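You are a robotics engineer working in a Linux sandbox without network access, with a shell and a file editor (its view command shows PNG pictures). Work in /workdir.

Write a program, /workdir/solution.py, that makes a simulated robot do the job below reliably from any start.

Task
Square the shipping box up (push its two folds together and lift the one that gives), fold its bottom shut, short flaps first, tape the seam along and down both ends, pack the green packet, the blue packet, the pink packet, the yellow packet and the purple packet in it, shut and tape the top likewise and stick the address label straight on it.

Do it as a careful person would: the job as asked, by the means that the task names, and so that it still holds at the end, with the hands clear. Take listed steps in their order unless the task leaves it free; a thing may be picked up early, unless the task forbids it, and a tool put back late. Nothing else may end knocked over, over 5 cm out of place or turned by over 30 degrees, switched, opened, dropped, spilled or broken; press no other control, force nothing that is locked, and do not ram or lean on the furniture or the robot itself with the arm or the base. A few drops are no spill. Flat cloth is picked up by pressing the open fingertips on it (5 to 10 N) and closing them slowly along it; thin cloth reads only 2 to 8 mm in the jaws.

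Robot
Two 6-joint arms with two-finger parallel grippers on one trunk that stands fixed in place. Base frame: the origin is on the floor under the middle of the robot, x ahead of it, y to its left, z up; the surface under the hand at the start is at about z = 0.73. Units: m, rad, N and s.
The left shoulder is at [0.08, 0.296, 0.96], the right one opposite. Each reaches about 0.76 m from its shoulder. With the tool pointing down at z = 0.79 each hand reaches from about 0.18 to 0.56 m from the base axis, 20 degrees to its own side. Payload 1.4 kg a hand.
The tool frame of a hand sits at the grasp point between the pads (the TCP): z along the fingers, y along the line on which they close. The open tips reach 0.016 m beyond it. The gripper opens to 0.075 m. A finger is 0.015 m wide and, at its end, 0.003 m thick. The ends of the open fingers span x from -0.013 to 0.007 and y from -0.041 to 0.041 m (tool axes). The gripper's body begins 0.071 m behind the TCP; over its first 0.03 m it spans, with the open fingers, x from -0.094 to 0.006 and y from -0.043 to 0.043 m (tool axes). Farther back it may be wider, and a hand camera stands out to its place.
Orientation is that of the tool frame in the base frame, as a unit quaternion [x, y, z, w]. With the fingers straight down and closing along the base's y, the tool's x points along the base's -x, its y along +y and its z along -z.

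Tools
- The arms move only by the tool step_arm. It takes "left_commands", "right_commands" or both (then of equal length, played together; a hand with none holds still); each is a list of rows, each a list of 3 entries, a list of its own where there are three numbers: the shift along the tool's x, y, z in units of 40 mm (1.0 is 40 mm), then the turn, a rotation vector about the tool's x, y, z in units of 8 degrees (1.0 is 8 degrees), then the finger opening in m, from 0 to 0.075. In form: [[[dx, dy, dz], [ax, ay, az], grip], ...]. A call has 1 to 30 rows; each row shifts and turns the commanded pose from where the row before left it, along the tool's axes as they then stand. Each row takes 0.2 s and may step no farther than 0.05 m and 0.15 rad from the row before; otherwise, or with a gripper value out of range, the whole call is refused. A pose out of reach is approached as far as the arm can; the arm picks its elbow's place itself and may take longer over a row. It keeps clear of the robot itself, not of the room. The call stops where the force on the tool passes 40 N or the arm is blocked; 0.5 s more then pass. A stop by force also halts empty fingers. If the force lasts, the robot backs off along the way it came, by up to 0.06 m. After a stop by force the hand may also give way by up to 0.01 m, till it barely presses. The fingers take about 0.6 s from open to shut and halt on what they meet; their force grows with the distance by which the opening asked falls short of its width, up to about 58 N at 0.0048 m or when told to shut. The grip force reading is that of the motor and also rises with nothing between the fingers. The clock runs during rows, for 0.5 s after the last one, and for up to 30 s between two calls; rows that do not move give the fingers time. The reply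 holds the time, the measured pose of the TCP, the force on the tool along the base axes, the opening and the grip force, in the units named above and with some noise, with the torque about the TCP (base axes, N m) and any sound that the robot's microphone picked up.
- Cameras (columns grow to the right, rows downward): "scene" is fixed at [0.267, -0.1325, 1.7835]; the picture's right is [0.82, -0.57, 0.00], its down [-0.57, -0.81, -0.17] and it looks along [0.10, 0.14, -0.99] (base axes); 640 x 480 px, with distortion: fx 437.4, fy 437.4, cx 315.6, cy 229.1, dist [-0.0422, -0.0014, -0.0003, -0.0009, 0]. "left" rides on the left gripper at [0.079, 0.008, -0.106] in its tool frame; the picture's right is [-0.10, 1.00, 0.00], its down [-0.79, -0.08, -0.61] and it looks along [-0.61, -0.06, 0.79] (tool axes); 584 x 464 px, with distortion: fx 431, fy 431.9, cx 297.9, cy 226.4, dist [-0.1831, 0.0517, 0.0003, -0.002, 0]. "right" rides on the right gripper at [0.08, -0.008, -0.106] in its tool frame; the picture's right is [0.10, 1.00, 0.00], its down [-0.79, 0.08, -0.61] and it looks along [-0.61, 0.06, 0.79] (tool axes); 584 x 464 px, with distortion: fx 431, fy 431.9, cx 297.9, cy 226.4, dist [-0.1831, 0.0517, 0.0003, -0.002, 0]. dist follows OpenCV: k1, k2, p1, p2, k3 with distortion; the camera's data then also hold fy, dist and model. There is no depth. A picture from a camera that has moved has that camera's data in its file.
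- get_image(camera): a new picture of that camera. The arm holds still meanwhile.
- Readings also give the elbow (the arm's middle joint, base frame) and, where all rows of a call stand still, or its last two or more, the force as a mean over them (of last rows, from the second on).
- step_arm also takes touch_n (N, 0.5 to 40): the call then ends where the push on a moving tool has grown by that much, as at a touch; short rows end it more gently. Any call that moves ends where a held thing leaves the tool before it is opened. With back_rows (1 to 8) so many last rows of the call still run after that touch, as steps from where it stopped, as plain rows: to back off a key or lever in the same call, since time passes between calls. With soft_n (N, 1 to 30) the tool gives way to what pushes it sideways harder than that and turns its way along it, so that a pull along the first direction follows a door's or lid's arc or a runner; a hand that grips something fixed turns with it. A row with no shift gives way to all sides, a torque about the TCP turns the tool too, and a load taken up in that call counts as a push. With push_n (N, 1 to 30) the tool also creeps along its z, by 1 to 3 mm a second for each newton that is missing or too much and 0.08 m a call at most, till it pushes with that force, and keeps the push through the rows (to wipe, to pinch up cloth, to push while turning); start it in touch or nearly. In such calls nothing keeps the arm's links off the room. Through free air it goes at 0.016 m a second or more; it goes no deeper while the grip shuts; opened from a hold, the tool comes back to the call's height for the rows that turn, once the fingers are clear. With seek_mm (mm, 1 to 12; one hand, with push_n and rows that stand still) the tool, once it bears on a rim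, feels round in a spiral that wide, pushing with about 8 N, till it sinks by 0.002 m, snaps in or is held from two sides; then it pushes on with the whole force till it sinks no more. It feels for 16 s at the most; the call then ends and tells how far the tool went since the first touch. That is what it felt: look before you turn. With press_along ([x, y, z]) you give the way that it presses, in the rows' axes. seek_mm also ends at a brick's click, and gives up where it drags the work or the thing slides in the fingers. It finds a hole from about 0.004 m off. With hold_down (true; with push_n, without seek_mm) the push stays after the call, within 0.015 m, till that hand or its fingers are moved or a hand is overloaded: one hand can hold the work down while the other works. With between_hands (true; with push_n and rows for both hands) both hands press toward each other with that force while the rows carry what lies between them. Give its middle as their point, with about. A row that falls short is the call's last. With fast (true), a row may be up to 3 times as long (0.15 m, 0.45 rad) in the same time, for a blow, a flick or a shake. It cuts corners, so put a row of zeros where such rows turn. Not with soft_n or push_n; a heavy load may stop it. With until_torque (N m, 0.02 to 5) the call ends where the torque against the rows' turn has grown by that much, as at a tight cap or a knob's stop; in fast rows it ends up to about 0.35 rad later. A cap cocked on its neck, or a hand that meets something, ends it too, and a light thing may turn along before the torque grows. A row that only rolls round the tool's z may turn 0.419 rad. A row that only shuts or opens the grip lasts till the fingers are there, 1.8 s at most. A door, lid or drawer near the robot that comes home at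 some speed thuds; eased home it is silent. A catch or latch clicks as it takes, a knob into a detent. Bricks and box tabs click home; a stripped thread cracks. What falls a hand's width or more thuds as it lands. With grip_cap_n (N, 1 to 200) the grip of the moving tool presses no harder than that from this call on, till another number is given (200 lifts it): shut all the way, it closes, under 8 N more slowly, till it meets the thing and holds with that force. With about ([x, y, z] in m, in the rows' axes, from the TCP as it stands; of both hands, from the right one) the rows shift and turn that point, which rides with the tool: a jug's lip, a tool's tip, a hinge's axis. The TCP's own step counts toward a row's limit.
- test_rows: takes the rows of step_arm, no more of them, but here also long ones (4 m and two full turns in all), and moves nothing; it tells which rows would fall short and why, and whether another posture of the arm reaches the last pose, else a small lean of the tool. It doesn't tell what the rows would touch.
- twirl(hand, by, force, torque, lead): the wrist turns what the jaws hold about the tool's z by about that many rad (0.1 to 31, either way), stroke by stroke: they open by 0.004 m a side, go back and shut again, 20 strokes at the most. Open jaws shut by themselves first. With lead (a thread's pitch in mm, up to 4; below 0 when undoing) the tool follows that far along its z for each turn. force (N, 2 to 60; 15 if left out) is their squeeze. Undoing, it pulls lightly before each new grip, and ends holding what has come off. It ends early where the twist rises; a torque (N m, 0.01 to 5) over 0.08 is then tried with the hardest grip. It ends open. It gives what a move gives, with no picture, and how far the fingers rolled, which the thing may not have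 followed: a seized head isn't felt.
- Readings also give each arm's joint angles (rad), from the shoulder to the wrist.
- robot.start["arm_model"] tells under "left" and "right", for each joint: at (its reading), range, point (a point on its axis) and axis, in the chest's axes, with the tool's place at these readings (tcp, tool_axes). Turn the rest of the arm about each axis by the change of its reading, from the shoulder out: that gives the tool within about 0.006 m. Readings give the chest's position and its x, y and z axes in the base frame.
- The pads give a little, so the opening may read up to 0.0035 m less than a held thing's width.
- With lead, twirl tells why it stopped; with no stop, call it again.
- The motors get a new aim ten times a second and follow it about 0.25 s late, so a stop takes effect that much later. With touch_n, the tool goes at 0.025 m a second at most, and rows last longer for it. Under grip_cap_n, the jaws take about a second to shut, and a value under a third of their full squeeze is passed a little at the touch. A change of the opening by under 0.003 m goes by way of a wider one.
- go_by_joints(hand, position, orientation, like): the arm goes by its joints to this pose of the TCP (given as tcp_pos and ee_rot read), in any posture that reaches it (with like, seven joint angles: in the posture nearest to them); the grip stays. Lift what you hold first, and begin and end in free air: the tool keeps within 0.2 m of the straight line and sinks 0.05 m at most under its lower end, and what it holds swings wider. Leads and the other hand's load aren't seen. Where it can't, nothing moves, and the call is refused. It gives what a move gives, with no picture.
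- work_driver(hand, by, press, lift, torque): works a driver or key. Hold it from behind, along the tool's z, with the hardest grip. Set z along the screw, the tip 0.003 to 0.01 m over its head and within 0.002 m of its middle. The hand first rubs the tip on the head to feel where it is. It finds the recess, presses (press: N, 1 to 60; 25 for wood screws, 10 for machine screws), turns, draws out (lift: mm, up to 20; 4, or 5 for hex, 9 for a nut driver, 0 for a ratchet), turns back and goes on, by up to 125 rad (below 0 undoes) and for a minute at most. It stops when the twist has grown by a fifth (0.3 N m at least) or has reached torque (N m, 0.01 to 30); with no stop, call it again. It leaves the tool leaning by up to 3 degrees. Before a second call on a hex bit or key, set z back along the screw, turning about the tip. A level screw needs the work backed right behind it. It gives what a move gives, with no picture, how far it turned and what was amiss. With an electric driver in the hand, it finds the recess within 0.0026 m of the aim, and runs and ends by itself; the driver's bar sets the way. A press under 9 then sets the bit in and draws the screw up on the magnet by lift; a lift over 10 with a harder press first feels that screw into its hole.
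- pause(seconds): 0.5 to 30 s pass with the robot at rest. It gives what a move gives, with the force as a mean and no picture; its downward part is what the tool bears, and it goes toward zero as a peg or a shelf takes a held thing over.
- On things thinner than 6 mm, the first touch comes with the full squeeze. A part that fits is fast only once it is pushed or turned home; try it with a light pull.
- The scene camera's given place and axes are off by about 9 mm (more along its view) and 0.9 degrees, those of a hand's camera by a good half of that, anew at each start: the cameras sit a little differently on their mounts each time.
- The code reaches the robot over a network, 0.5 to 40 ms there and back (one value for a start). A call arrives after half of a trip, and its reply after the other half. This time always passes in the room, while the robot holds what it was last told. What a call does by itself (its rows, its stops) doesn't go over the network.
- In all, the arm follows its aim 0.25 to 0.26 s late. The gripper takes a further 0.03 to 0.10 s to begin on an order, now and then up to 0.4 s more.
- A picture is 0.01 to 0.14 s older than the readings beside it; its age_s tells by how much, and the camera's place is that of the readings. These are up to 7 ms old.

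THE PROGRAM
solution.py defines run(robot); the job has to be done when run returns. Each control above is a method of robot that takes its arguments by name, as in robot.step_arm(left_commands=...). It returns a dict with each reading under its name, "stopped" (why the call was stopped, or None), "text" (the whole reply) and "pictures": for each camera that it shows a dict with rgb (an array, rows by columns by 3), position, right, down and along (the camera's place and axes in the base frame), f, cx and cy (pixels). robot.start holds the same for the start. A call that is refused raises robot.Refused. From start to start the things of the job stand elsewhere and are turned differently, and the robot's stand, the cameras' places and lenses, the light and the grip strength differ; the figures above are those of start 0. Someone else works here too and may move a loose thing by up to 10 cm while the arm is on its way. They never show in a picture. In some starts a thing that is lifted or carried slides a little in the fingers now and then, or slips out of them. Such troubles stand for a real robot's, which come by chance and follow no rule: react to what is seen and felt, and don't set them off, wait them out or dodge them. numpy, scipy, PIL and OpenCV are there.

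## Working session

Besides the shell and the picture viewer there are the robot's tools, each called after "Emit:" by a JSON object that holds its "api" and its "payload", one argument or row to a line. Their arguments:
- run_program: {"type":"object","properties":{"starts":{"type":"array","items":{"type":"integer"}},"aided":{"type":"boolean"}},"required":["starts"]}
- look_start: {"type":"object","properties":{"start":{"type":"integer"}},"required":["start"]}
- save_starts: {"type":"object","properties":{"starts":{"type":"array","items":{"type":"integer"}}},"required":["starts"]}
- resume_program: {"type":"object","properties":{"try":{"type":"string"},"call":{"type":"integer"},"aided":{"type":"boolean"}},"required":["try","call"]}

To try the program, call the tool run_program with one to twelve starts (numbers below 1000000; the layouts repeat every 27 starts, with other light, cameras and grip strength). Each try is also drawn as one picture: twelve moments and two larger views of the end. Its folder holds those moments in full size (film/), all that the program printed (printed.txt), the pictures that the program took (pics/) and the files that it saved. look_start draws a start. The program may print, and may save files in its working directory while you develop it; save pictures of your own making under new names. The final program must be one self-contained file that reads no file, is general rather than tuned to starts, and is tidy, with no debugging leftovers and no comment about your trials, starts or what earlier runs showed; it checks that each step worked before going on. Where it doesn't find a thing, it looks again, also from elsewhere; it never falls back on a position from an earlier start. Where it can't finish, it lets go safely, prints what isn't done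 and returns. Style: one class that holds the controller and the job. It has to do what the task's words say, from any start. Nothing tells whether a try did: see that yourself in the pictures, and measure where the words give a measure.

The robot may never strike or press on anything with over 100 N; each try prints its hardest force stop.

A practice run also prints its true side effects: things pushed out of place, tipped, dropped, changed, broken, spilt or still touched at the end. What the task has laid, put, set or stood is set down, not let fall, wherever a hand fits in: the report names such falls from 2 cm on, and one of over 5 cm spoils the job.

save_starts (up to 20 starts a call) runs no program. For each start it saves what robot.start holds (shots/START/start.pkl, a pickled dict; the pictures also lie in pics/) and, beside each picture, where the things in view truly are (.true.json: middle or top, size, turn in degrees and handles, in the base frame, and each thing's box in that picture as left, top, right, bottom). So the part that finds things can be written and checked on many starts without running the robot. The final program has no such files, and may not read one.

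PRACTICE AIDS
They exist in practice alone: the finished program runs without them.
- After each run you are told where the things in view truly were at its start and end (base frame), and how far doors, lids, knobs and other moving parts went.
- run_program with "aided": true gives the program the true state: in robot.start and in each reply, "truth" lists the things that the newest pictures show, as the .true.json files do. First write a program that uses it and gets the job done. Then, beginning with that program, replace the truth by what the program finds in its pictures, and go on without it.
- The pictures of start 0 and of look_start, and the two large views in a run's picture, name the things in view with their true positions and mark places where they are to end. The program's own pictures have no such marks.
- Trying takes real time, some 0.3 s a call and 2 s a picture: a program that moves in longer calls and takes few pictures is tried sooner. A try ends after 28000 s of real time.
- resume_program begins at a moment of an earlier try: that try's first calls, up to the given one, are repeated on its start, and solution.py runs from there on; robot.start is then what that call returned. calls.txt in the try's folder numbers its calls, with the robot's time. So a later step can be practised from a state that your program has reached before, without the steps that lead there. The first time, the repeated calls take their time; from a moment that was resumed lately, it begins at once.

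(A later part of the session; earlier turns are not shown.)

```bash
cd /workdir; cat src/00_head* src/42_find* src/50_turn*
```

```text
"""Square up, tape, pack, close and label a shipping box with two soft six-joint arms."""
from collections import namedtuple
from contextlib import contextmanager, suppress
from functools import lru_cache, partial

import cv2
import numpy as np
from scipy.spatial.distance import cdist
from scipy.spatial.transform import Rotation

HANDS = ("left", "right")
SIDE = {"left": 1.0, "right": -1.0}
OTHER = {"left": "right", "right": "left"}
JOINTS = [0, 1, 3, 4, 5, 6]
X, Y, Z = np.eye(3)
CORNERS = np.array([(u, v, w) for u in (-1, 1) for v in (-1, 1) for w in (-1, 1)], float)
OPEN = 0.075
TABLE = 0.73
ARM_ROOT, SHOULDER = np.array([0.06, 0.3, 0.0]), 0.02  # the left arm's upright axis from the chest; the shoulder from it
LINKS = np.array([[0.0, 0.0, 0.264], [-0.06, 0.0, 0.245], [0.0, 0.0, 0.074]])  # of an arm that points straight up
WRIST_TO_TCP = np.array([0.044, 0.0, 0.1662])
FINGER = np.array([(0.012, -0.0045, 0.02), (0.012, 0.0105, 0.02), (-0.02, -0.0045, 0.02), (0.012, 0.0245, -0.06),
                   (-0.07, -0.0045, -0.07), (0.012, -0.0045, -0.07), (-0.07, 0.0525, -0.07)])  # a hull round a shut finger
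STIFFNESS = np.array([80.0, 80.0, 80.0, 10.0, 10.0, 10.0])  # N m per rad
MOST_STRAIN = 0.465  # rad by which the aim may be turned beyond the hand
MOST_LAG = (0.032, 0.0044)  # how far the aim may stay beyond the hand before the arm counts as blocked, and how much more per N
FRICTION = np.array([0.005, 0.012, 0.0125, 0.009, 0.008, 0.007])  # rad by which a joint trails its aim

# Postures (joint readings, the same for both arms): out of the way, and a tour that shows every joint's offset.
PARK = np.array([-0.45, -0.5, 1.9, 1.1, 1.57, 0.0])
TOUR = np.array([[0.0, -0.5, 1.9, 1.2, 1.5, -1.7], [0.7, -0.1, 2.4, 0.1, 2.2, -1.7], [0.9, 0.7, 1.2, 1.1, 2.3, -1.8],
                 [0.7, 0.7, 1.1, 0.9, 1.4, -1.3], [-0.1, 0.7, 1.4, 1.2, 0.8, -0.1], [0.4, 0.0, 2.3, 0.0, 0.8, 1.8],
                 [-0.1, 0.5, 1.4, 1.4, 0.8, 1.8], [0.9, 0.5, 1.1, 1.3, 1.8, 1.6], [0.3, 0.0, 1.7, 1.3, 1.5, 0.3]])

# A waypoint: the TCP, the tool's axes, the opening (None keeps it) and the force (and torque) to push with.
Way = namedtuple("Way", "place rot opening push", defaults=(None, (0.0, 0.0, 0.0)))

# The outcome of a search: how roomy the best route is, the route, its joint readings and its parameters.
Choice = namedtuple("Choice", "score route path values")

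# The outcome of a look: whether the thing was recognised, how well, what share of it is in sight, and its pose.
Sighting = namedtuple("Sighting", "sure merit seen pose")

# The box. Its axes run along the seam, from the front wall to the back wall, and from the bottom to the top.
# Walls are in the order left, right, front, back; flaps[0] are the bottom's angles (0 open, 90 shut), flaps[1] the top's.
Box = namedtuple("Box", "centre rot skew flaps")
LENGTH, WIDTH, CARD, FLAP = 0.24, 0.17, 0.0035, 0.086
END = LENGTH / 2 + CARD
SHORT, LONG = (0, 1), (2, 3)
HALF_HEIGHT = np.array([0.047, 0.047, 0.0505, 0.0505])
REACH = (0.066, 0.066, 0.071, 0.071)  # how far from its crease a flap is pushed
SPRUNG = 50  # the angle to which long flaps spring back
OVERFOLD = 144  # the angle at which the short flaps are held, so that they spring back to shut
SPREAD = 0.055  # the opening with which one hand holds both long flaps
CREASE = ([0, 16, 60, 100, 150], [0, 1.9, 2.1, 1.7, 1.1])  # a flap's angle, and its moment in N m per m of crease
SQUEEZE = 7.0  # with which both hands hold the box to roll it
ROLLING, LIFTS = np.r_[0, 0, np.linspace(0, 1, 7), 1, 1], np.r_[0, 0, [0.03] * 7, 0, 0]  # the stages of a roll
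FLOOR = TABLE + 2 * CARD

PACKETS = {"green": (0.08, 0.05, 0.032), "blue": (0.082, 0.052, 0.03), "pink": (0.068, 0.044, 0.024),
           "yellow": (0.075, 0.046, 0.028), "purple": (0.074, 0.05, 0.024)}
# The short flaps stay shut only if they are bent far down inside, so the packets lie in two layers across the box's middle.
# A slot is a place along the seam, across it and above the floor, and a turn from the seam.
SLOTS = {"green": (0.0, 0.008, 0.0, 0), "blue": (0.0, -0.055, 0.0, 0), "pink": (0.0, 0.002, 0.0, 0),
         "yellow": (0.0, 0.041, 0.032, 90), "purple": (0.0, -0.041, 0.03, 90)}
# The hand can't set packets down at the long walls, so it pushes them there by opening its fingers beside them.
# The fingertips' steps are given as a place across the seam, a height and an opening.
SHOVES = {"green": ((-0.03, 0.05, 0.0), (-0.03, 0.017, 0.0), (-0.015, 0.017, 0.03), (-0.008, 0.017, OPEN), (-0.008, 0.05, 0.06)),
          "blue": ((0.004, 0.05, 0.0), (0.004, 0.017, 0.0), (0.002, 0.017, 0.03), (0.0, 0.017, 0.06), (0.0, 0.05, 0.05))}
NAMES = {name: name + " packet" for name in PACKETS} | {"box": "box", "gun": "tape gun", "label": "label"}
BITE = 0.014  # how far below a packet's top the fingertips go

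LABEL = np.array([0.114, 0.076])
PINCH = 0.015  # how much of the label's end the fingers take

# The tape gun lying on its side: x to its nose, z up, from the middle of its outline.
ROLLER, ROLLER_RADIUS = np.array([0.139, -0.051, 0.0]), 0.012
ROLL, ROLL_RADIUS = np.array([0.035, 0.008, 0.0]), 0.054
HANDLE = np.array([-0.055, -0.0175, -0.019])  # where the fingertips go
RIM, RIM_RADIUS = np.array([0.0345, 0.01, 0.024]), 0.056  # the upper edge of the roll
FOOT = np.linspace([-0.0265, -0.027, -0.024], [-0.0265, -0.019, -0.024], 5)  # the front edge of the handle's foot
LEANS = {False: (15, 45), True: (-15, 30)}  # with which the hand clears the roll, in a forward grasp and a backward one
BACKWARD_LEAN = 8.0
TAILS = (0.055, 0.047)  # how far the bottom's tape and the top's go down the end walls
WALL_PRESS, TOP_PRESS = 4.7, 6.0  # enough to stick the tape, too little to twist the gun in the jaws
HOLD_PRESS = 13.5  # with which the right hand holds the box meanwhile
LAST_TILT, CUT_TILT = -52.0, -28.0  # on the far wall the blade stands clear at the first and bites at the second
GUN_MASS, GUN_BALANCE, GUN_HEIGHT = 0.47, np.array([-0.01, -0.005, 0.0]), 0.029

# The palest colours that count fully, as the logarithms of red and of blue over green, against the table's grey.
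HUES = {"green": (-0.24, -0.19), "blue": (-0.15, 0.13), "pink": (0.16, 0.057), "yellow": (0.05, -0.36), "purple": (0.06, 0.11),
        "box": (0.11, -0.19), "gun": (0.5, -0.075)}
CELL = 0.003  # of a plan: a picture as it falls on a level plane, rows along x and columns along y
PLAN_X, PLAN_Y = np.arange(0.05, 0.95, CELL), np.arange(-0.45, 0.85, CELL)

# Solid things are blocks: a centre, axes and half sizes. A loose thing has them in its own frame, whose origin
# is so high, and is known by the outline of its coloured parts.
UPRIGHT = np.eye(3)
FIXED = [(np.array([0.5, 0.0, TABLE - 0.5]), UPRIGHT, np.array([2.0, 2.0, 0.5])),
         (np.array([0.055, 0.0, 0.85]), UPRIGHT, np.array([0.115, 0.41, 0.04])),
         (np.array([-0.02, 0.0, 1.3]), UPRIGHT, np.array([0.04, 0.04, 0.45])),
         *((ARM_ROOT * [1, side, 1] + Z * 0.94, UPRIGHT, np.array([0.042, 0.042, 0.06])) for side in (1, -1))]
HEIGHTS = {name: TABLE + size[2] / 2 for name, size in PACKETS.items()} | {"gun": TABLE + GUN_HEIGHT, "label": TABLE + 0.075}
SOLIDS = {name: [(np.zeros(3), UPRIGHT, np.array(size) / 2)] for name, size in PACKETS.items()} | {
    "label": [((0.026, 0.0, -0.0375), UPRIGHT, (0.059, 0.06, 0.0375)), ((-0.028, 0.0, -0.013), UPRIGHT, (0.029, 0.038, 0.015))],
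    "gun": [((-0.093, -0.017, 0.0), UPRIGHT, (0.062, 0.012, 0.016)), (ROLL, UPRIGHT, (ROLL_RADIUS, ROLL_RADIUS, GUN_HEIGHT)),
            ((0.115, -0.03, 0.0), UPRIGHT, (0.038, 0.033, GUN_HEIGHT))]}
OUTLINES = SOLIDS | {
    "label": [(np.zeros(3), UPRIGHT, (*LABEL / 2, 0.0003))],
    "gun": [((-0.09, -0.0175, 0.0), UPRIGHT, (0.063, 0.009, 0.015))] + [
        (ROLL + Z * (GUN_HEIGHT - 0.002), Rotation.from_euler("z", yaw, degrees=True).as_matrix(), (0.0365, 0.0065, 0.001))
        for yaw in range(0, 180, 20)]}
BERTH = 0.016  # the room that moving parts want around them
TRIES = 7  # of each step of the job


class Setback(Exception):
    """A step can't be done as things stand."""


class Halted(Setback):
    """The robot has ended a move early without touching anything."""


def unit(v):
    v = np.asarray(v, float)
    return v / np.sqrt(v @ v)


def turn(vector):
    """Rotation matrix of a rotation vector."""
    return cv2.Rodrigues(np.asarray(vector, float))[0]


def spun(axis, angles):
    """Rotation matrices about the x, y or z axis (0, 1, 2)."""
    out, i, k = np.zeros(np.shape(angles) + (3, 3)), (axis + 1) % 3, (axis + 2) % 3
    cos, sin = np.cos(angles), np.sin(angles)
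    out[..., axis, axis], out[..., i, i], out[..., k, k], out[..., k, i], out[..., i, k] = 1, cos, cos, sin, -sin
    return out


def about(axis, degrees):
    return turn(unit(axis) * np.radians(degrees))


def turn_of(matrix):
    """Rotation vector of a rotation matrix."""
    return Rotation.from_matrix(matrix).as_rotvec()


def axes(z, y):
    """Tool axes with the fingers along z, closing as nearly as possible along y."""
    z = unit(z)
    y = unit(y - z * np.dot(y, z))
    return np.array([cross(y, z), y, z]).T


def leaning(forward, leftward, spin=0.0):
    """Tool axes with the fingers down, leaning toward +x and +y and spun about the vertical by so many degrees."""
    return axes([np.tan(np.radians(forward)), np.tan(np.radians(leftward)), -1], about(Z, spin) @ Y)


def heading(v):
    return np.degrees(np.arctan2(v[1], v[0]))


def touch(point, rot, opening=None, push=(0.0, 0.0, 0.0)):
    """The waypoint that brings the fingertips to a point."""
    return Way(point - rot[:, 2] * 0.015, rot, opening, np.array(push, float))


def skew(v):
    out = np.zeros(v.shape[:-1] + (3, 3))
    out[..., 2, 1], out[..., 0, 2], out[..., 1, 0] = v[..., 0], v[..., 1], v[..., 2]
    return out - np.swapaxes(out, -1, -2)


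def cross(a, b):
    return a[..., [1, 2, 0]] * b[..., [2, 0, 1]] - a[..., [2, 0, 1]] * b[..., [1, 2, 0]]


def stack(blocks):
    return tuple(np.array(part) for part in zip(*blocks))


def placed(blocks, centre, rot):
    """Blocks that are given in a thing's own frame, in the base frame."""
    return [(centre + rot @ middle, rot @ own, np.array(half)) for middle, own, half in blocks]



    # ---------------------------------------------------------------- finding the things

    def get_bearings(self):
        """Calibrate the arms and the cameras, and find the box, the table's edge and the things on it."""
        self.fixed, self.box, self.things = list(FIXED), None, {}
        views, points = self.calibrate()
        self.grey = {name: self.table_grey([view for view in views if view["name"] == name]) for name in self.lens}
        rot, shift = self.level(views)
        self.shift_frame(rot, shift, views)
        self.fixed.append(self.find_leaflet(points @ rot.T + shift))
        for name in ("label", "gun", *PACKETS):
            anywhere = np.array([PLAN_X.mean(), PLAN_Y.mean(), HEIGHTS[name]]), UPRIGHT
            found = self.locate(name, views[:1], anywhere, 1.0)
            found = self.locate(name, views, found.pose, 0.01, 1) if found.sure else self.locate(name, views, anywhere, 1.0)
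            self.check(found.sure, "the %s isn't in sight" % NAMES[name])
            self.things[name] = found.pose
        self.gun_home, self.edge = self.things["gun"], self.find_table_edge(views[0])
        self.fixed.append((np.array([self.edge - 0.23, 0.77, 0.5]), UPRIGHT, np.array([0.2, 0.3, 0.47])))  # furniture beside the robot

    def level(self, views):
        """Find the flat box, and tilt the frame till the box lies level on the table. Returns the turn and the shift."""
        score, _, guess = self.search("box", views[0], lambda *values: self.panels(self.lying_box(*values)),
                                      (PLAN_X.mean(), PLAN_Y.mean(), 0), range(-45, 46, 10), 0.4, self.fixed)
        box = self.lying_box(*guess)
        values, share = self.fit("box", views, lambda *values: self.panels(box._replace(
            centre=box.centre + values[:3], rot=turn(values[3:]) @ box.rot)), np.zeros(6), [0.02] * 3 + [0.05] * 3, self.fixed)
        self.check(score > 0.5 and share > 0.5, "the flat box isn't in sight")
        rot = turn(values[3:] * [-1, -1, 0])
        self.box = self.lying_box(*guess[:2] + values[:2], guess[2] + np.degrees(values[5]))
        return rot, self.box.centre - rot @ (box.centre + values[:3])

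    def find_leaflet(self, points):
        """The leaflet that leans behind the work, as a wide wall through the features on it."""
        points, best = points[(points[:, 0] > self.box.centre[0] + 0.15) & (points[:, 2] > TABLE + 0.04) & (points[:, 1] > -0.12)], []
        for _ in range(300 * (len(points) > 8)):
            a, b, c = points[self.random.choice(len(points), 3, replace=False)]
            normal = unit(cross(b - a, c - a) + 1e-9)
            on = points[np.abs((points - a) @ normal) < 0.004]
            if abs(normal[0]) > 0.6 and len(on) > len(best):
                best = on
        self.check(len(best) >= 8, "the leaflet isn't in sight")
        normal = np.linalg.svd(best - best.mean(0))[2][2]
        rot = axes(Z - normal * normal[2], Y - normal * normal[1])
        foot = best.mean(0) - rot[:, 2] * (best[:, 2].mean() - TABLE) / rot[2, 2]
        return foot + rot @ [0.003, 0, 0.17], rot, np.array([0.003, 0.33, 0.17])

    def find_table_edge(self, view):
        """How far ahead the table begins: the farthest long line with something darker on its near side."""
        known = self.in_sight(view, self.solids(), TABLE) * (self.cover(view, self.panels(self.box), TABLE) == 0)
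        bright, columns = self.plan(view, self.colours(view)[..., 2], TABLE), np.flatnonzero(np.abs(PLAN_Y - 0.2) < 0.38)
        steps = np.where(np.minimum(known[3:], known[:-3]) > 0, np.minimum(bright[3:] - bright[:-3], 0.3), 0.0)
        lines = [(steps[np.round(row + slope * (columns - columns.mean())).astype(int), columns].mean(), PLAN_X[row + 2])
                 for row in range(15, int((self.box.centre[0] - PLAN_X[0]) / CELL)) for slope in np.linspace(-0.07, 0.07, 15)]
        return max([x for strength, x in lines if strength > max(0.06, 0.9 * max(lines)[0])], default=0.2)

    def locate(self, name, views, expected, reach, searched=None):
        """Search some of the views within reach of an expected pose, or state of the box, and fit the outline in all."""
        hiders, most = self.solids(but=[name]), {"box": 30, "gun": 180}.get(name, 90) * (reach > 0.02)
        spread = [0.01, 0.01, 8, 8][:4 if name == "box" and len(views) > 1 and not expected.flaps.any() and expected.skew > 20 else 3]

        def pose(x, y, yaw, skewed=0.0):
            centre, rot = np.array([x, y, expected[0][2]]), about(Z, yaw) @ expected[1]
            return self.set_on_table(Box(centre, rot, expected.skew + skewed, expected.flaps)) if name == "box" else (centre, rot)

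        def shape(*values):
            return self.panels(pose(*values)) if name == "box" else placed(OUTLINES[name], *pose(*values))

        score, seen, place = max((self.search(name, view, shape, (*expected[0][:2], 0), range(-most, most + 1, 12), reach, hiders)
                                  for view in views[:searched]), key=lambda found: found[0] + 0.3 * found[1])
        values, share = self.fit(name, views, shape, [*place, 0][:len(spread)], spread, hiders)
        merit = score / max(seen, 0.25) + 2 * share
        sure = seen > 0.25 and score > 0.05 * seen and (share > 0.5 and merit > 1.35 or share > 0.42 and merit > 1.7)
        return Sighting(sure, merit, seen, pose(*values))

    def pose_of(self, name):
        return self.box if name == "box" else self.things[name]

    def landings(self, name):
        """The ways in which a thing may lie on the table at its last place: a packet also on its side or its end."""
        centre, rot = self.things[name]
        if name not in PACKETS:
            return [(np.r_[centre[:2], HEIGHTS[name]], rot)]
        return [(np.r_[centre[:2], TABLE + np.abs(lying[2]) @ PACKETS[name] / 2], lying) for lying in (UPRIGHT, about(X, 90), about(Y, 90))]

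    def follow(self, name, views, tolerance):
        """Look for a thing where it is expected, then all round. Notes its pose if that is off by more than a tolerance.

        Returns the share of it that is in sight, and whether it has moved or gone.
        """
        states = [self.box, *self.maybe] if name == "box" else [self.things[name]]
        found = Sighting(False, -np.inf, 0.0, None)
        for guesses, reach in ((states, 0.0), (states, 0.01), (states, 0.15) if name == "box" else (self.landings(name), 0.5)):
            found = max([found] + [self.locate(name, views, guess, reach) for guess in guesses], key=lambda found: found[:2])
            if reach or found.merit > 2:
                if found.sure or found.seen < 0.5 and name not in self.lost:
                    break
                self.lost.add(name)
        if not found.sure or name != "box" and found.seen < 0.45 and np.linalg.norm(found.pose[0] - states[0][0]) > 0.025:
            return 0.0, name in self.lost
        self.lost.discard(name)
        turned = np.linalg.norm(turn_of(found.pose[1] @ states[0][1].T))
        off = np.linalg.norm(found.pose[0] - states[0][0]) + turned * (0.1 if name in ("box", "gun") else 0.03)
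        if off > (0.012 if found.seen < 0.6 and (tolerance or name != "box") else tolerance):
            if name == "box":
                self.box = found.pose
            else:
                self.things[name] = found.pose
        return found.seen, bool(off > 0.025)

    def survey(self, name, views, tolerance):
        """Follow a thing in some views and the others in the first. Returns its share in sight, and which have moved."""
        seen, moved = self.follow(name, views, tolerance)
        others = [other for other in ("box", *self.things) if other != name and other not in self.holding.values()]
        return seen, [name] * moved + [other for other in others if self.follow(other, views[:1], 0.007)[1] and other not in self.lost]

    def take_stock(self, name="box", closely=False):
        """Bring the poses up to date. Till the wanted thing is well in sight, the arms make way and then look for themselves."""
        for count, hand in enumerate((None, None) * (not closely) + self.free_hands() * 3, 2 * closely):
            if count == 1:
                self.park()
            around = self.pose_of(name)[0] + self.random.normal(0, 0.012 * count, 3) * [1, 1, 0]
            views = [self.look("scene")] + (self.peek(hand, around) if hand else [])
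            if self.survey(name, views, 0.0)[0] > (0.3 if count else 0.8 if self.maybe else 0.6):
                self.maybe = []
                return
        raise Setback("the %s isn't in sight" % NAMES[name])

    def confirm(self, name, hand):
        """See that things are where they were; a small one is also looked at from the hand that goes for it."""
        views = [self.look(camera) for camera in (["scene"] if name == "box" else ["scene", hand])]
        moved = self.survey(name, views, 0.004 if name == "box" else 0.0)[1] if self.alarms < 3 else []
        self.alarms = self.alarms + 1 if moved else 0
        self.check(not moved, "not where it was: " + ", ".join(moved))

    def peek(self, hand, point, nearest=0.22):
        """A picture of a point from a hand, if it finds a place from which the point shows above its fingers."""
        self.park(OTHER[hand])
        scene, (eye, lens), other = self.blocks(), self.mount[hand], self.body(OTHER[hand], self.goal[OTHER[hand]])
        ahead = heading(point - ARM_ROOT * [1, SIDE[hand], 1])

        def judge(floor, yaw, pitch, roll, distance):
            sight = about(Z, yaw) @ about(Y, 90 + pitch) @ about(Z, roll)
            place, tool = point - sight[:, 2] * distance, sight @ about(X, -13) @ lens.T
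            hidden = self.first_hit(place, (point + 0.1 * (place - point))[None], scene)[0] < 1
            score, route, path = self.rate(hand, [Way(place - tool @ eye, tool, self.grip[hand])], [scene], [other], floor)
            return score - hidden, route, path

        choice = self.best_of(judge, [ahead - 45, 35, -180, nearest], [ahead + 45, 85, 180, nearest + 0.15], enough=1.4)
        if choice.score < 0.7:
            return []
        self.travel(hand, choice.path[0])
        return [self.look(hand)]

    def park(self, *hands):
        """Move some hands, or both, out of the way, unless they are holding the flaps."""
        for hand in sorted(set(hands or HANDS) & set(self.free_hands()), key=lambda hand: -self.pose(hand)[0][2]):
            self.travel(hand, PARK)

    # ---------------------------------------------------------------- turning the box

    def rolled(self, pair, x, y, bearing):
        """States of the box as it is lifted, rolled a quarter turn away and set down, with its axis on a new bearing."""
        box, axis = self.box, self.box.rot[:, int(pair == LONG)]
        axis = axis * np.sign(axis[1])
        return [self.set_on_table(box._replace(centre=box.centre + ([x, y, 0] - box.centre) * share,
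                                               rot=about(Z, (bearing - heading(axis)) * share) @ about(axis, 90 * share) @ box.rot), lift)
                for share, lift in zip(ROLLING, LIFTS)]

    def plan_roll(self, pair, states):
        """Routes that hold the box between two walls as in a lathe: open fingertips drive it and shut ones are a pivot.

        Till flaps keep the box square, the driving fingertips have to lie across the creases.
        """
        scenes, raised = [self.blocks(state) for state in states], 0.015 * (pair == LONG and abs(self.box.rot[2, 2]) < 0.5)
        grips = {hand: [(centre + rot @ [0, raised, CARD / 2 + 0.025 * (k in (0, len(states) - 1))], rot)
                        for k, (centre, rot, _) in enumerate(self.panels(state)[self.side_for(hand, pair)] for state in states)]
                 for hand in HANDS}

        def drive(hand, spin, *leans):
            return [touch(point, rot @ about(Z, spin) @ about(Y, 180 + np.interp(share, [0, 1], leans)), OPEN)
                    for (point, rot), share in zip(grips[hand], ROLLING)]

        def pivot(hand, spin, across, down):
            return [touch(point, about(Z, heading(-rot[:, 2]) + across) @ about(Y, 90 + down) @ about(Z, spin), 0.0)
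                    for point, rot in grips[hand]]

        plans = []
        for driver in HANDS:
            resting = self.choose(OTHER[driver], partial(pivot, OTHER[driver]), [-110, -35, 0], [110, 35, 40], scenes, tries=200)
            for spin, play in ((90, 30), (-90, 30)) if pair == SHORT else ((0, 60), (-110, 60), (110, 60)):
                plans.append({OTHER[driver]: resting, driver: self.choose(
                    driver, partial(drive, driver), [spin - play, -42, -42], [spin + play, 42, 42], scenes, tries=150)})
                if plans[-1][driver].score >= min(resting.score, 0.9):
                    break
            if min(choice.score for choice in plans[-1].values()) > 0.9:
                break
        return max(plans, key=lambda plan: min(choice.score for choice in plan.values()))

    def roll_box(self, pair, first):
        """Roll the box a quarter turn, to a place near a first choice."""
        _, values, choices = self.find_spot(lambda *values: self.box_room(self.rolled(pair, *values)),
                                            lambda *values: self.plan_roll(pair, self.rolled(pair, *values)),
                                            [0.31, 0.08, first[2] - 15], [0.45, 0.26, first[2] + 15], first)
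        self.carry_box(choices, self.rolled(pair, *values)[-1])

    def carry_box(self, choices, result):
        """Squeeze the box between both hands and take it along their routes."""
        self.approach("box", **choices)
        self.box, self.maybe = result, [self.box]
        routes = {hand: choice.route for hand, choice in choices.items()}
        pressed = {hand: [way._replace(push=unit(far.place + far.rot[:, 2] * 0.015 - way.place - way.rot[:, 2] * 0.015) * SQUEEZE)
                          for way, far in zip(routes[hand], routes[OTHER[hand]])] for hand in HANDS}
        self.move(0.04, **{hand: [routes[hand][1], pressed[hand][1]] for hand in HANDS})
        self.move(0.08, **{hand: route[2:-1] for hand, route in pressed.items()})
        self.move(0.05, **{hand: route[-2:] for hand, route in routes.items()})
        self.take_stock()

    def stand_on_top(self):
        """Turn the squared box till its bottom is up."""
        self.square()
        if self.box.rot[2, 2] > -0.5:
            self.roll_box(SHORT, (0.38, 0.15, 90))
        self.check(self.box.rot[2, 2] < -0.5, "the box hasn't turned")

    def turn_over(self):
        """Turn the box onto an end wall and on till it stands on its bottom."""
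        self.take_stock()
        if self.box.rot[2, 2] < -0.5:
            self.roll_box(LONG, (0.39, 0.16, 107))
        if abs(self.box.rot[2, 2]) < 0.5:
            self.roll_box(LONG, (0.38, 0.11, 115))
        self.check(self.box.rot[2, 2] > 0.5, "the box hasn't turned")

    def plan_steer(self, states):
        """The best route for either hand that pinches an upright long flap and slides the box."""
        states = [states[0], *states, states[-1]]
        scenes, plans = [self.blocks(state) for state in states], []

        def route(index, spin, along, lean):
            return [touch(centre + rot @ [along, FLAP / 2 - depth, 0], axes(-rot[:, 1], rot[:, 2] * spin) @ about(Y, lean), 0.04)
                    for (centre, rot, _), depth in zip((self.upper_flap(state, index) for state in states), [-0.025] + [0.02] * 5 + [-0.025])]

        for hand in HANDS:
            for index in LONG:
                plans += [(hand, self.choose(hand, partial(route, index, spin), [-0.08, -60], [0.08, 60], scenes, tries=40)) for spin in (1, -1)]
        return dict([max(plans, key=lambda plan: plan[1].score)])

    def steer(self, x, y, swing):
        """Slide the box to a place, swinging it round: by an upright long flap, or else between both hands."""
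        if self.flap_angle(LONG) > 20:
            states = self.slid(x, y, swing, ROLLING)
            return self.carry_box(self.plan_roll(LONG, states), states[-1])
        states = self.slid(x, y, swing)
        (hand, choice), = self.plan_steer(states).items()
        if choice.score < 0.5:
            states = self.slid(*states[2].centre[:2], swing / 2)
            (hand, choice), = self.plan_steer(states).items()
        self.approach("box", **{hand: choice})
        self.box, self.maybe = states[-1], states[:-1:2]
        self.move(0.07, **{hand: choice.route[1]})
        self.fingers(4, **{hand: 0.0})
        self.move(0.1, wait=1, **{hand: [way._replace(opening=0.0) for way in choice.route[2:-1]]})
        self.fingers(3, **{hand: 0.04})
        self.move(0.1, **{hand: choice.route[-1]})
        self.take_stock()

    def bring_box(self, low, high, first, fit, plan):
        """Steer the box to a place and a heading of its seam where it has room and is fit for the work, unless it is so already.

        fit() rates the box's place quickly and plan() finds routes for it. Returns those for the place it ends in.
        """
        def states(x, y, bearing):
            return self.slid(x, y, bearing - heading(self.seam()[1][:, 0]))

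        def there(rate, *values):
            with self.supposing(states(*values)[-1]):
                return rate()

        def room(x, y, bearing):
            return min(self.box_room(states(x, y, bearing)), there(fit, x, y, bearing),
                       *(there(fit, x + off, y, bearing + askew) + 0.35 for off in (-0.007, 0.007) for askew in (-2, 2)))

        wanted = 0.6
        for _ in range(4):
            if fit() > wanted:
                choices = plan()
                if min(choice.score for choice in choices.values()) > wanted:
                    return choices
            score, first, _ = self.find_spot(room, partial(there, plan), low, high, first)
            wanted = min(wanted, score - 0.25)
            self.check(score > 0, "there is no room to work on the box")
            self.steer(*first[:2], first[2] - heading(self.seam()[1][:, 0]))
        raise Setback("the box doesn't get to its place")
```

```bash
cd /workdir; cat src/20_move* dev/harness.py dev/ed.py
```

```text
    # ---------------------------------------------------------------- motion

    def wrench_map(self, hand, q):
        """Joint torques per force and torque at the TCP, and the wrench that bears the hand's load."""
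        tcp, rot, points, spins = self.forward(hand, q + self.offset[hand])
        mass, centre = self.load[hand] or (0.0, np.zeros(3))
        weight = 9.81 * mass * Z
        return np.hstack([cross(spins, tcp - points), spins]), np.r_[weight, cross(rot @ centre, weight)]

    def effort(self, hand, arm=np.zeros(3)):
        """The force with which the hand pushes, so far from the TCP, from how far its joints trail their aim."""
        q = self.joints(hand)
        jac, load = self.wrench_map(hand, q)
        torque = STIFFNESS * (self.aim[hand] - q - 0.7 * self.lead[hand]) - jac @ load
        trust = 1 / (STIFFNESS * FRICTION)
        return np.linalg.lstsq((jac[:, :3] + jac[:, 3:] @ skew(arm)) * trust[:, None], torque * trust, rcond=None)[0]

    def bear_down(self, hand, way, force):
        """The waypoint with the fingertips pressing down with a force, or with as much of it as the arm can keep up."""
        jac = self.wrench_map(hand, self.inverse(hand, *way[:2]))[0][:, :3]
        push = -Z * min(force, 0.08 / np.linalg.norm(jac.T @ (jac[:, 2] / STIFFNESS)))
        return way._replace(push=np.r_[push, cross(way.rot[:, 2] * 0.015, push)])

    def send(self, tracks, **options):
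        """Play tracks (hand -> a row each of joints, opening and push)."""
        count = max(len(track) for track in tracks.values())
        for first in range(0, count, 30):
            commands = {}
            for hand, track in tracks.items():
                place, rot = self.forward(hand, self.aim[hand])[:2]
                rows = []
                for i in range(first, min(count, first + 30)):
                    q, self.grip[hand], self.push[hand] = track[min(i, len(track) - 1)]
                    self.lead[hand] = np.clip(self.lead[hand] + 4 * (q - self.goal[hand]), -FRICTION, FRICTION)
                    jac, load = self.wrench_map(hand, q)
                    strain = self.lead[hand] + jac @ (self.push[hand] + load) / STIFFNESS
                    strain *= min(1.0, MOST_STRAIN / (np.linalg.norm(jac[:, 3:].T @ strain) + 1e-9))
                    if i == min(count, first + 30) - 1:
                        most = MOST_LAG[0] + MOST_LAG[1] * np.linalg.norm(self.push[hand][:3])
                        strain *= min(1.0, most / (np.linalg.norm(jac[:, :3].T @ strain) + 1e-9))
                    aim = np.clip(q + strain, self.low + 0.02, self.high - 0.02)
                    while True:
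                        new_place, new_rot = self.forward(hand, aim)[:2]
                        shift, twist = rot.T @ (new_place - place), turn_of(rot.T @ new_rot)
                        if np.linalg.norm(shift) < 0.049 and np.linalg.norm(twist) < 0.148:
                            break
                        aim = aim + 0.15 * (self.aim[hand] - aim)
                    self.goal[hand], self.aim[hand] = q, aim
                    rows.append([(shift / 0.04).tolist(), (np.degrees(twist) / 8).tolist(), float(self.grip[hand])])
                    place, rot = new_place, new_rot
                commands[hand + "_commands"] = rows
            self.state = self.robot.step_arm(**commands, **options)
            self.sounds += (self.state.get("heard") or "").replace(",", " ").split()
            self.heed_stop(tracks)

    def heed_stop(self, moved):
        """A stop takes the strain off both arms. An arm that only sags under its load may be taken for blocked."""
        stop = self.state["stopped"]
        if not stop and "out of reach" not in self.state["text"]:
            return
        near = all(np.linalg.norm(self.pose(hand)[0] - self.target(hand)[0]) < 0.04 for hand in moved)
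        for hand in HANDS if stop else moved:
            jac, load = self.wrench_map(hand, self.joints(hand))
            self.goal[hand], self.aim[hand] = self.joints(hand), self.joints(hand) + jac @ load / STIFFNESS
            self.lead[hand], self.push[hand] = np.zeros(6), np.zeros(6)
            self.adrift.add(hand)
        raise Setback(stop) if stop and not ("blocked" in stop and near) else Halted(stop or "a pose is out of reach")

    def resync(self):
        """After a stop the robot's aim is known only roughly. Set it anew, and take up the hold on the flaps again."""
        for hand in sorted(self.adrift):
            place, rot = self.forward(hand, self.aim[hand])[:2]
            back = np.array(self.state["chest axes"]).T @ self.base[0].T
            place = self.state["chest position"] + back @ (place - self.base[1])
            with suppress(self.robot.Refused):
                self.state = self.robot.go_by_joints(hand=hand, position=place.tolist(),
                                                     orientation=Rotation.from_matrix(back @ rot).as_quat().tolist(),
                                                     like=self.state[hand + "_joint angles"])
                if not self.state["stopped"]:
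                    self.adrift.discard(hand)
        if self.hold_down and not self.push["right"].any():
            self.move(0.06, right=self.hold_down)

    @staticmethod
    def rows_between(a, b, speed):
        """How many rows it takes from one pose to another."""
        return max(np.linalg.norm(b[0] - a[0]) / min(0.042, speed * 0.2),
                   np.linalg.norm(turn_of(a[1].T @ b[1])) / min(0.13, speed * 0.8 + 0.03))

    def swing(self, speed=0.2, **paths):
        """Go through joint readings, or lists of them, on straight lines in joint space."""
        self.resync()
        tracks = {}
        for hand, path in paths.items():
            here, rows = self.goal[hand], []
            for there in np.reshape(path, (-1, 6)):
                shares = np.linspace(0, 1, 13)
                poses = [self.forward(hand, here + (there - here) * share) for share in shares]
                clock = np.cumsum([0] + [self.rows_between(a, b, speed) + 1e-6 for a, b in zip(poses, poses[1:])])
                rows += [here + (there - here) * np.interp(t, clock, shares) for t in np.linspace(0, clock[-1], int(clock[-1]) + 2)[1:]]
                rows.append(there)
                here = there
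            tracks[hand] = [(q, self.grip[hand], np.zeros(6)) for q in rows[:-1]]
        self.send(tracks)

    def move(self, speed=0.1, wait=0, options=None, **routes):
        """Move one hand or both on straight lines through a waypoint or a list of them."""
        routes = {hand: route if isinstance(route, list) else [route] for hand, route in routes.items()}
        here = {hand: Way(*self.target(hand), self.grip[hand], self.push[hand]) for hand in routes}
        tracks = {hand: [] for hand in routes}
        for k in range(max(len(route) for route in routes.values())):
            there, count = {}, 1
            for hand, route in routes.items():
                way = Way(*route[min(k, len(route) - 1)])
                there[hand] = way._replace(opening=here[hand].opening if way.opening is None else way.opening,
                                           push=np.r_[way.push, np.zeros(3)][:6])
                count = max(count, self.rows_between(here[hand], way, speed),
                            np.linalg.norm((there[hand].push - here[hand].push)[:3]) / (1 + 10 * speed))
            for hand in routes:
                a, b = here[hand], there[hand]
                twist = turn_of(a.rot.T @ b.rot)
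                tracks[hand] += [(self.posture(hand, a.place + (b.place - a.place) * share, a.rot @ turn(twist * share)),
                                  b.opening, a.push + (b.push - a.push) * share)
                                 for share in np.linspace(0, 1, int(np.ceil(count)) + 1)[1:]]
            here = there
        self.send({hand: track + track[-1:] * wait for hand, track in tracks.items()}, **(options or {}))

    def fingers(self, wait=3, options=None, **openings):
        self.send({hand: [(self.goal[hand], opening, self.push[hand])] * wait for hand, opening in openings.items()},
                  **(options or {}))

    def move_both(self, speed, steps):
        self.move(speed, **{hand: [step[hand] for step in steps] for hand in HANDS})

    def back_off(self, hand):
        """Let a hand stop pushing and draw back a little: along its fingers, if it can, and upward."""
        place, rot = self.target(hand)
        shifts = [shift for shift in (Z * 0.015 - rot[:, 2] * 0.022, Z * 0.02) if self.slack(self.inverse(hand, place + shift, rot)) > 0.03]
        self.move(0.07, **{hand: [Way(place + shift, rot) for shift in [0 * Z] + shifts[:1]]})

    def free_hands(self):
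        return HANDS[:1] if self.hold_down else HANDS

    def tips(self, hand):
        place, rot = self.pose(hand)
        return place + rot[:, 2] * 0.015

    def let_go(self, hand):
        """Note that a hand carries nothing any more."""
        self.holding[hand], self.load[hand], self.cargo[hand] = None, None, np.zeros((0, 5))

# ======================= development harness =======================
import pickle, time, base64, zlib, traceback, copy, sys
np.set_printoptions(precision=3,suppress=True,linewidth=200)
DEV=[]; DRY=False
TN=dict(green='green packet',blue='blue packet',pink='pink packet',yellow='yellow packet',purple='purple packet',label='address label',gun='red tape gun')
WALLS=('left','right','front','back')
def plain(v):
    if isinstance(v,(Box,Way,Choice)): return (type(v).__name__,)+tuple(plain(x) for x in v)
    if isinstance(v,list): return [plain(x) for x in v]
    return copy.deepcopy(v)
def unplain(v):
    if isinstance(v,tuple) and len(v) and isinstance(v[0],str) and v[0] in('Box','Way','Choice'): return globals()[v[0]](*[unplain(x) for x in v[1:]])
    if isinstance(v,list): return [unplain(x) for x in v]
    return v
def kabsch(A,B):
    a,b=A.mean(0),B.mean(0); U,_,Vt=np.linalg.svd((B-b).T@(A-a)); R=U@np.diag([1,1,np.linalg.det(U@Vt)])@Vt; return R,b-R@a
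def fit_truth(T,last=None):
    sk=[t['now'] if k!='back wall' else 180-t['now'] for k,t in T.items() if k.endswith(' wall')]
    sk=np.mean(sk) if sk else last.skew
    fl=np.zeros((2,4)) if last is None else last.flaps.copy()
    for e,en in enumerate(('bottom','top')):
        for i,w in enumerate(WALLS):
            if f'{w} {en} flap' in T: fl[e,i]=T[f'{w} {en} flap']['now']
    P=BoxPacker.panels(Box(np.zeros(3),np.eye(3),sk,fl)); A=[];B=[]
    for i,w in enumerate(WALLS):
        k='shipping box' if w=='front' else w+' wall'
        if k in T: A.append(P[i][0]); B.append(T[k]['centre'])
        for e,en in enumerate(('bottom','top')):
            t=T.get(f'{w} {en} flap')
            if t: c,R,h=P[4+4*e+i]; A+=[c,c-R[:,1]*h[1]]; B+=[t['centre'],t['pivot']]
    R,t=kabsch(np.array(A),np.array(B))
    return Box(t,R,sk,fl)
class Spy:
    def __init__(s,robot,dev): s.r=robot; s.start=robot.start; s.Refused=robot.Refused; s.dev=dev
    def __getattr__(s,name):
        def call(**kw):
            r=getattr(s.r,name)(**kw); s.dev.heard(name,kw,r); return r
        return call
class Dev(BoxPacker):
    SKIP=('robot','state','records','out','T','cpu','random')
    def __init__(s,robot,saved=None):
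        DEV[:]=[s]; s.records=[]; s.out=open('log.txt','w'); s.T={}; s.calls=0; s.K=None; s.tbox=None; s.done=0; s.cpu=time.process_time(); s.summary=[]
        if saved and 'calls' in saved:
            s.robot=Spy(robot,s); s.random=np.random.default_rng(0); s.state=robot.start if 'left_tcp_pos' in robot.start else saved['state']
        else: BoxPacker.__init__(s,Spy(robot,s))
        s.__dict__.update({k:unplain(v) for k,v in (saved or {}).items() if k not in s.SKIP})
        s.resumed=s.done; s.done=0; s.see(robot.start)
    def snapshot(s,skip=()): return {k:plain(v) for k,v in s.__dict__.items() if k not in s.SKIP+skip}
    def see(s,r):
        for t in r.get('truth') or []: s.T[t['name'].replace('shipping box ','')]=dict(t,call=s.calls)
    def say(s,*a): print('#%d'%s.calls,*a,file=s.out,flush=True)
    def heard(s,name,kw,r):
        s.calls+=1; s.see(r)
        s.records.append(dict(n=s.calls,name=name,kw=kw,reply={k:v for k,v in r.items() if k!='pictures'},snap=None if DRY else s.snapshot(('lens','cargo','way_back','summary'))))
        if 'left_tcp_pos' in r and name!='test_rows':
            s.state=r; o='%.1f'%r['clock']
            if DRY or kw.get('seconds')==0.5: return
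            for h in HANDS:
                if h+'_commands' in kw or kw.get('hand')==h:
                    p,R=s.pose(h); g,G=s.target(h)
                    o+=' |%s %s e%s %.1fd F%s g%.1f/%.0f'%(h[0],p.round(3),((p-g)*1000).round(0),np.degrees(np.linalg.norm(turn_of(R@G.T))),s.effort(h).round(0),r[h+'_finger_gap']*1000,r[h+'_finger_force'])
            extra=[l for l in r['text'].split('\n') if not l.startswith(('clock','left_','right_','chest','left joints','right joints','stops so far'))]
            f=sys._getframe(2); names=[]
            while f and len(names)<2:
                if f.f_code.co_name not in('send','move','swing','move_both','fingers','call','wrapped','roll_tape','resync','cut_tape'): names.append(f.f_code.co_name)
                f=f.f_back
            s.say(' ',names[0],o,r['stopped'] or '',' '.join(extra))
            if s.K and 'travel' not in names: s.truths(names[0])
    def look(s,name):
        v=BoxPacker.look(s,name)
        cv2.imwrite('v%04d_%s.png'%(s.calls,name),v['rgb'][:,:,::-1])
        s.records[-1]['view']={k:x for k,x in v.items() if k not in('rgb','clear')}; v['n']=s.calls
        return v
    def true_box(s):
        T={k:t for k,t in s.T.items() if t['call']==s.calls}
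        if sum('flap' in k for k in T)<2: return None
        b=fit_truth(T,s.tbox); s.tbox=b; K,t=s.K
        return b._replace(centre=K.T@(b.centre-t),rot=K.T@b.rot)
    def true_thing(s,name):
        t=s.T.get(TN[name]); K,sh=s.K
        return t and t['call']==s.calls and (K.T@(np.array(t['centre'])-sh),t['yaw']-heading(K[:,0]),t['tilt'])
    def truths(s,where):
        b=s.true_box(); o=''
        if b:
            o='box %s d%s rot%s skew %.0f %s'%(b.centre.round(3),((b.centre-s.box.centre)*1000).round(0),np.degrees(turn_of(b.rot@s.box.rot.T)).round(0),b.skew,' '.join('%.0f'%a for a in b.flaps[s.upper_end()]))
        for h,n in s.holding.items():
            t=n and s.true_thing(n)
            if t and n=='gun':
                c,G=s.gun_pose(); o+=' gun slip %s'%((t[0]-c)@G*1000).round(0)
                if where=='tape_seam': o+=' roller %s'%(s.roller()*1000).round(0)
            elif t: p,R=s.pose(h); o+=' %s in hand %s yaw %.0f tilt %.0f'%(n,((t[0]-p)@R*1000).round(0),t[1],t[2])
        if where in('set_down','shove','fetch','stick_label','take_stock'):
            for n in (*PACKETS,'label'):
                t=s.true_thing(n)
                if t and b and np.all(np.abs((t[0]-b.centre)@b.rot)[:2]<(0.13,0.1)) and (n=='label' or where!='stick_label'):
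                    F=s.seam()[1]; o+=' %s%s %.0f/%.0f'%(n[:2],((t[0]-np.r_[b.centre[:2],FLOOR])@F*1000).round(0),(t[1]-heading(F[:,0])+90)%180-90,t[2])
        if o: s.say('      T',o)
    def mark(s,name):
        d=s.snapshot(); d['state']={k:v for k,v in s.state.items() if k!='pictures'}
        pickle.dump(d,open('ck_%s.pkl'%name,'wb'))
    def attempt(s,title,step):
        if s.done<s.resumed: s.done+=1; return True
        if s.done>=STOP: raise KeyboardInterrupt
        s.mark('%02d'%s.done); s.say('STEP',s.done,title,'t=%.0f cpu=%.0f'%(s.state['clock'],time.process_time()-s.cpu))
        def run():
            try: step()
            except Setback as e:
                s.say('SETBACK',e,' < '.join(f.name for f in traceback.extract_tb(e.__traceback__)[::-1] if f.name not in('wrapped','check','run')))
                if DRY: raise KeyboardInterrupt
                raise
            except Exception:
                s.say('SETBACK CRASH',traceback.format_exc())
                if DRY: raise KeyboardInterrupt
                raise
        ok=BoxPacker.attempt(s,title,run); s.done+=1
        if not DRY: pickle.dump(s.records,open('rec.pkl','wb'))
        return ok
    def get_bearings(s):
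        BoxPacker.get_bearings(s)
        s.say('edge %.3f'%s.edge,'leaflet',(s.fixed[len(FIXED)][0]-s.fixed[len(FIXED)][1]@[0,0,0.17]),'box',s.box.centre,'%.0f'%(heading(s.box.rot[:,0])-90),{k:v[0][:2].round(2).tolist() for k,v in s.things.items()})
        N=[k for k in s.things if TN[k] in s.T]
        if len(N)>3:
            A=np.array([s.things[k][0] for k in N]); B=np.array([s.T[TN[k]]['centre'] for k in N]); A[:,2]=B[:,2]=0
            s.K=kabsch(np.vstack([A,A+Z]),np.vstack([B,B+Z])); s.say('frame yaw %.1f'%heading(s.K[0][:,0]),'errors',(np.linalg.norm(A@s.K[0].T+s.K[1]-B,axis=1)*1000).round(1))
    def locate(s,name,views,expected,reach,searched=None):
        f=BoxPacker.locate(s,name,views,expected,reach,searched)
        if name=='box' or len(views)>1 or reach>0.02 or f.seen>0.25 and (not f.sure or np.linalg.norm(f.pose[0]-expected[0])>0.005):
            e=''
            if s.K and name!='box':
                t=s.true_thing(name)
                if t: e='err %s %.0f'%(((f.pose[0]-t[0])*1000).round(0),(heading(f.pose[1][:,0])-t[1]+45)%90-45)
            elif s.K:
                b=s.true_box()
                if b: e='err %s rot%s skew %.0f/%.0f'%(((f.pose[0]-b.centre)*1000).round(0),np.degrees(turn_of(f.pose.rot@b.rot.T)).round(0),f.pose.skew,b.skew)
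            s.say('    see',name,len(views),reach,'SURE' if f.sure else 'no','merit %.2f seen %.2f'%f[1:3],'off',((f.pose[0]-expected[0])*1000).round(0),e)
        return f
    def take_stock(s,name='box',closely=False):
        BoxPacker.take_stock(s,name,closely)
        if s.K: s.truths('take_stock')
    def approach(s,name,**c):
        s.say('APPROACH',sys._getframe(1).f_code.co_name,name,*['%s %.2f %s'%(h,x.score,'' if x.values is None else x.values.round(2)) for h,x in c.items()])
        s.summary.append((sys._getframe(1).f_code.co_name,min(x.score for x in c.values())))
        BoxPacker.approach(s,name,**c)
    def find_spot(s,*a):
        t=time.process_time(); r=BoxPacker.find_spot(s,*a); s.say('SPOT',sys._getframe(1).f_code.co_name,'%.2f'%r[0],r[1],'room %.2f'%a[0](*r[1]),{h:round(float(c.score),2) for h,c in r[2].items()},'%.1fs'%(time.process_time()-t))
        s.summary.append(('spot',r[0])); return r
    def recover(s,keep_hold=False):
        s.say('RECOVER',keep_hold,bool(s.hold_down))
        try: BoxPacker.recover(s,keep_hold)
        except Exception as e:
            s.say('SETBACK in recover',e if isinstance(e,Setback) else traceback.format_exc()); raise
    def aim_tape(s):
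        BoxPacker.aim_tape(s); s.say('VEER',s.veer,'room %.2f'%s.tape_room()); s.summary.append(('tape',s.tape_room()))
    def sight_gun(s,tol):
        h=s.gun_hold; r=BoxPacker.sight_gun(s,tol); o=''; t=s.K and s.T.get('red tape gun')
        if t and t['call']==s.calls:
            K,sh=s.K; c=K.T@(np.array(t['centre'])-sh); C,G=s.gun_pose(); u=(K.T@(np.array(t['handles'][0])-sh)-c)@G; piv=np.arctan2(-u[2],-u[0])
            o='true piv %.1f roller off %s'%(np.degrees(piv),(((c-C)@G+[0,0,0.139*piv])*1000).round(0))
        s.say('SIGHT shift %.1f turned %.1f'%(r*1000,np.degrees(turn_of(s.gun_hold[1]@h[1].T))[1]),o); return r
    def plan_place(s,name,hand,held=0.0):
        r=BoxPacker.plan_place(s,name,hand,held); s.say('PLACE',name,hand,'held %.0f'%held,'%.2f'%r.score,r.values.round(3))
        if held: s.summary.append(('place',r.score))
        return r
    def bend(s,hand,pair):
        r=BoxPacker.bend(s,hand,pair); s.say('    bend',hand,'%.0f'%r); return r
def run(robot):
    saved=pickle.loads(zlib.decompress(base64.b64decode(SAVED))) if SAVED else None
    if saved and 'calls' not in saved: saved=saved.get(tuple(np.round(robot.start['pictures']['scene']['position'],3)))
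    d=Dev(robot,saved)
    try: main(d)
    except KeyboardInterrupt: pass
    except Exception: print(traceback.format_exc()[-700:]); d.say(traceback.format_exc())
    finally:
        d.say('END t=%.0f cpu=%.0f'%(d.state['clock'],time.process_time()-d.cpu)); d.mark('end'); pickle.dump(d.records,open('rec.pkl','wb'))
STOP=99
def main(d): d.work()
import glob
def sub(f,a,b,n=1):
    f=glob.glob('/workdir/src/%s*'%f)[0]; s=open(f).read(); assert s.count(a)>=1,(f,a); assert n is None or s.count(a)==n,(f,a,s.count(a)); open(f,'w').write(s.replace(a,b))
def cut(f,a,z,b):
    "replace from a up to (not including) z"
    f=glob.glob('/workdir/src/%s*'%f)[0]; s=open(f).read(); i=s.index(a); k=s.index(z,i+1) if z else len(s); open(f,'w').write(s[:i]+b+s[k:])
```

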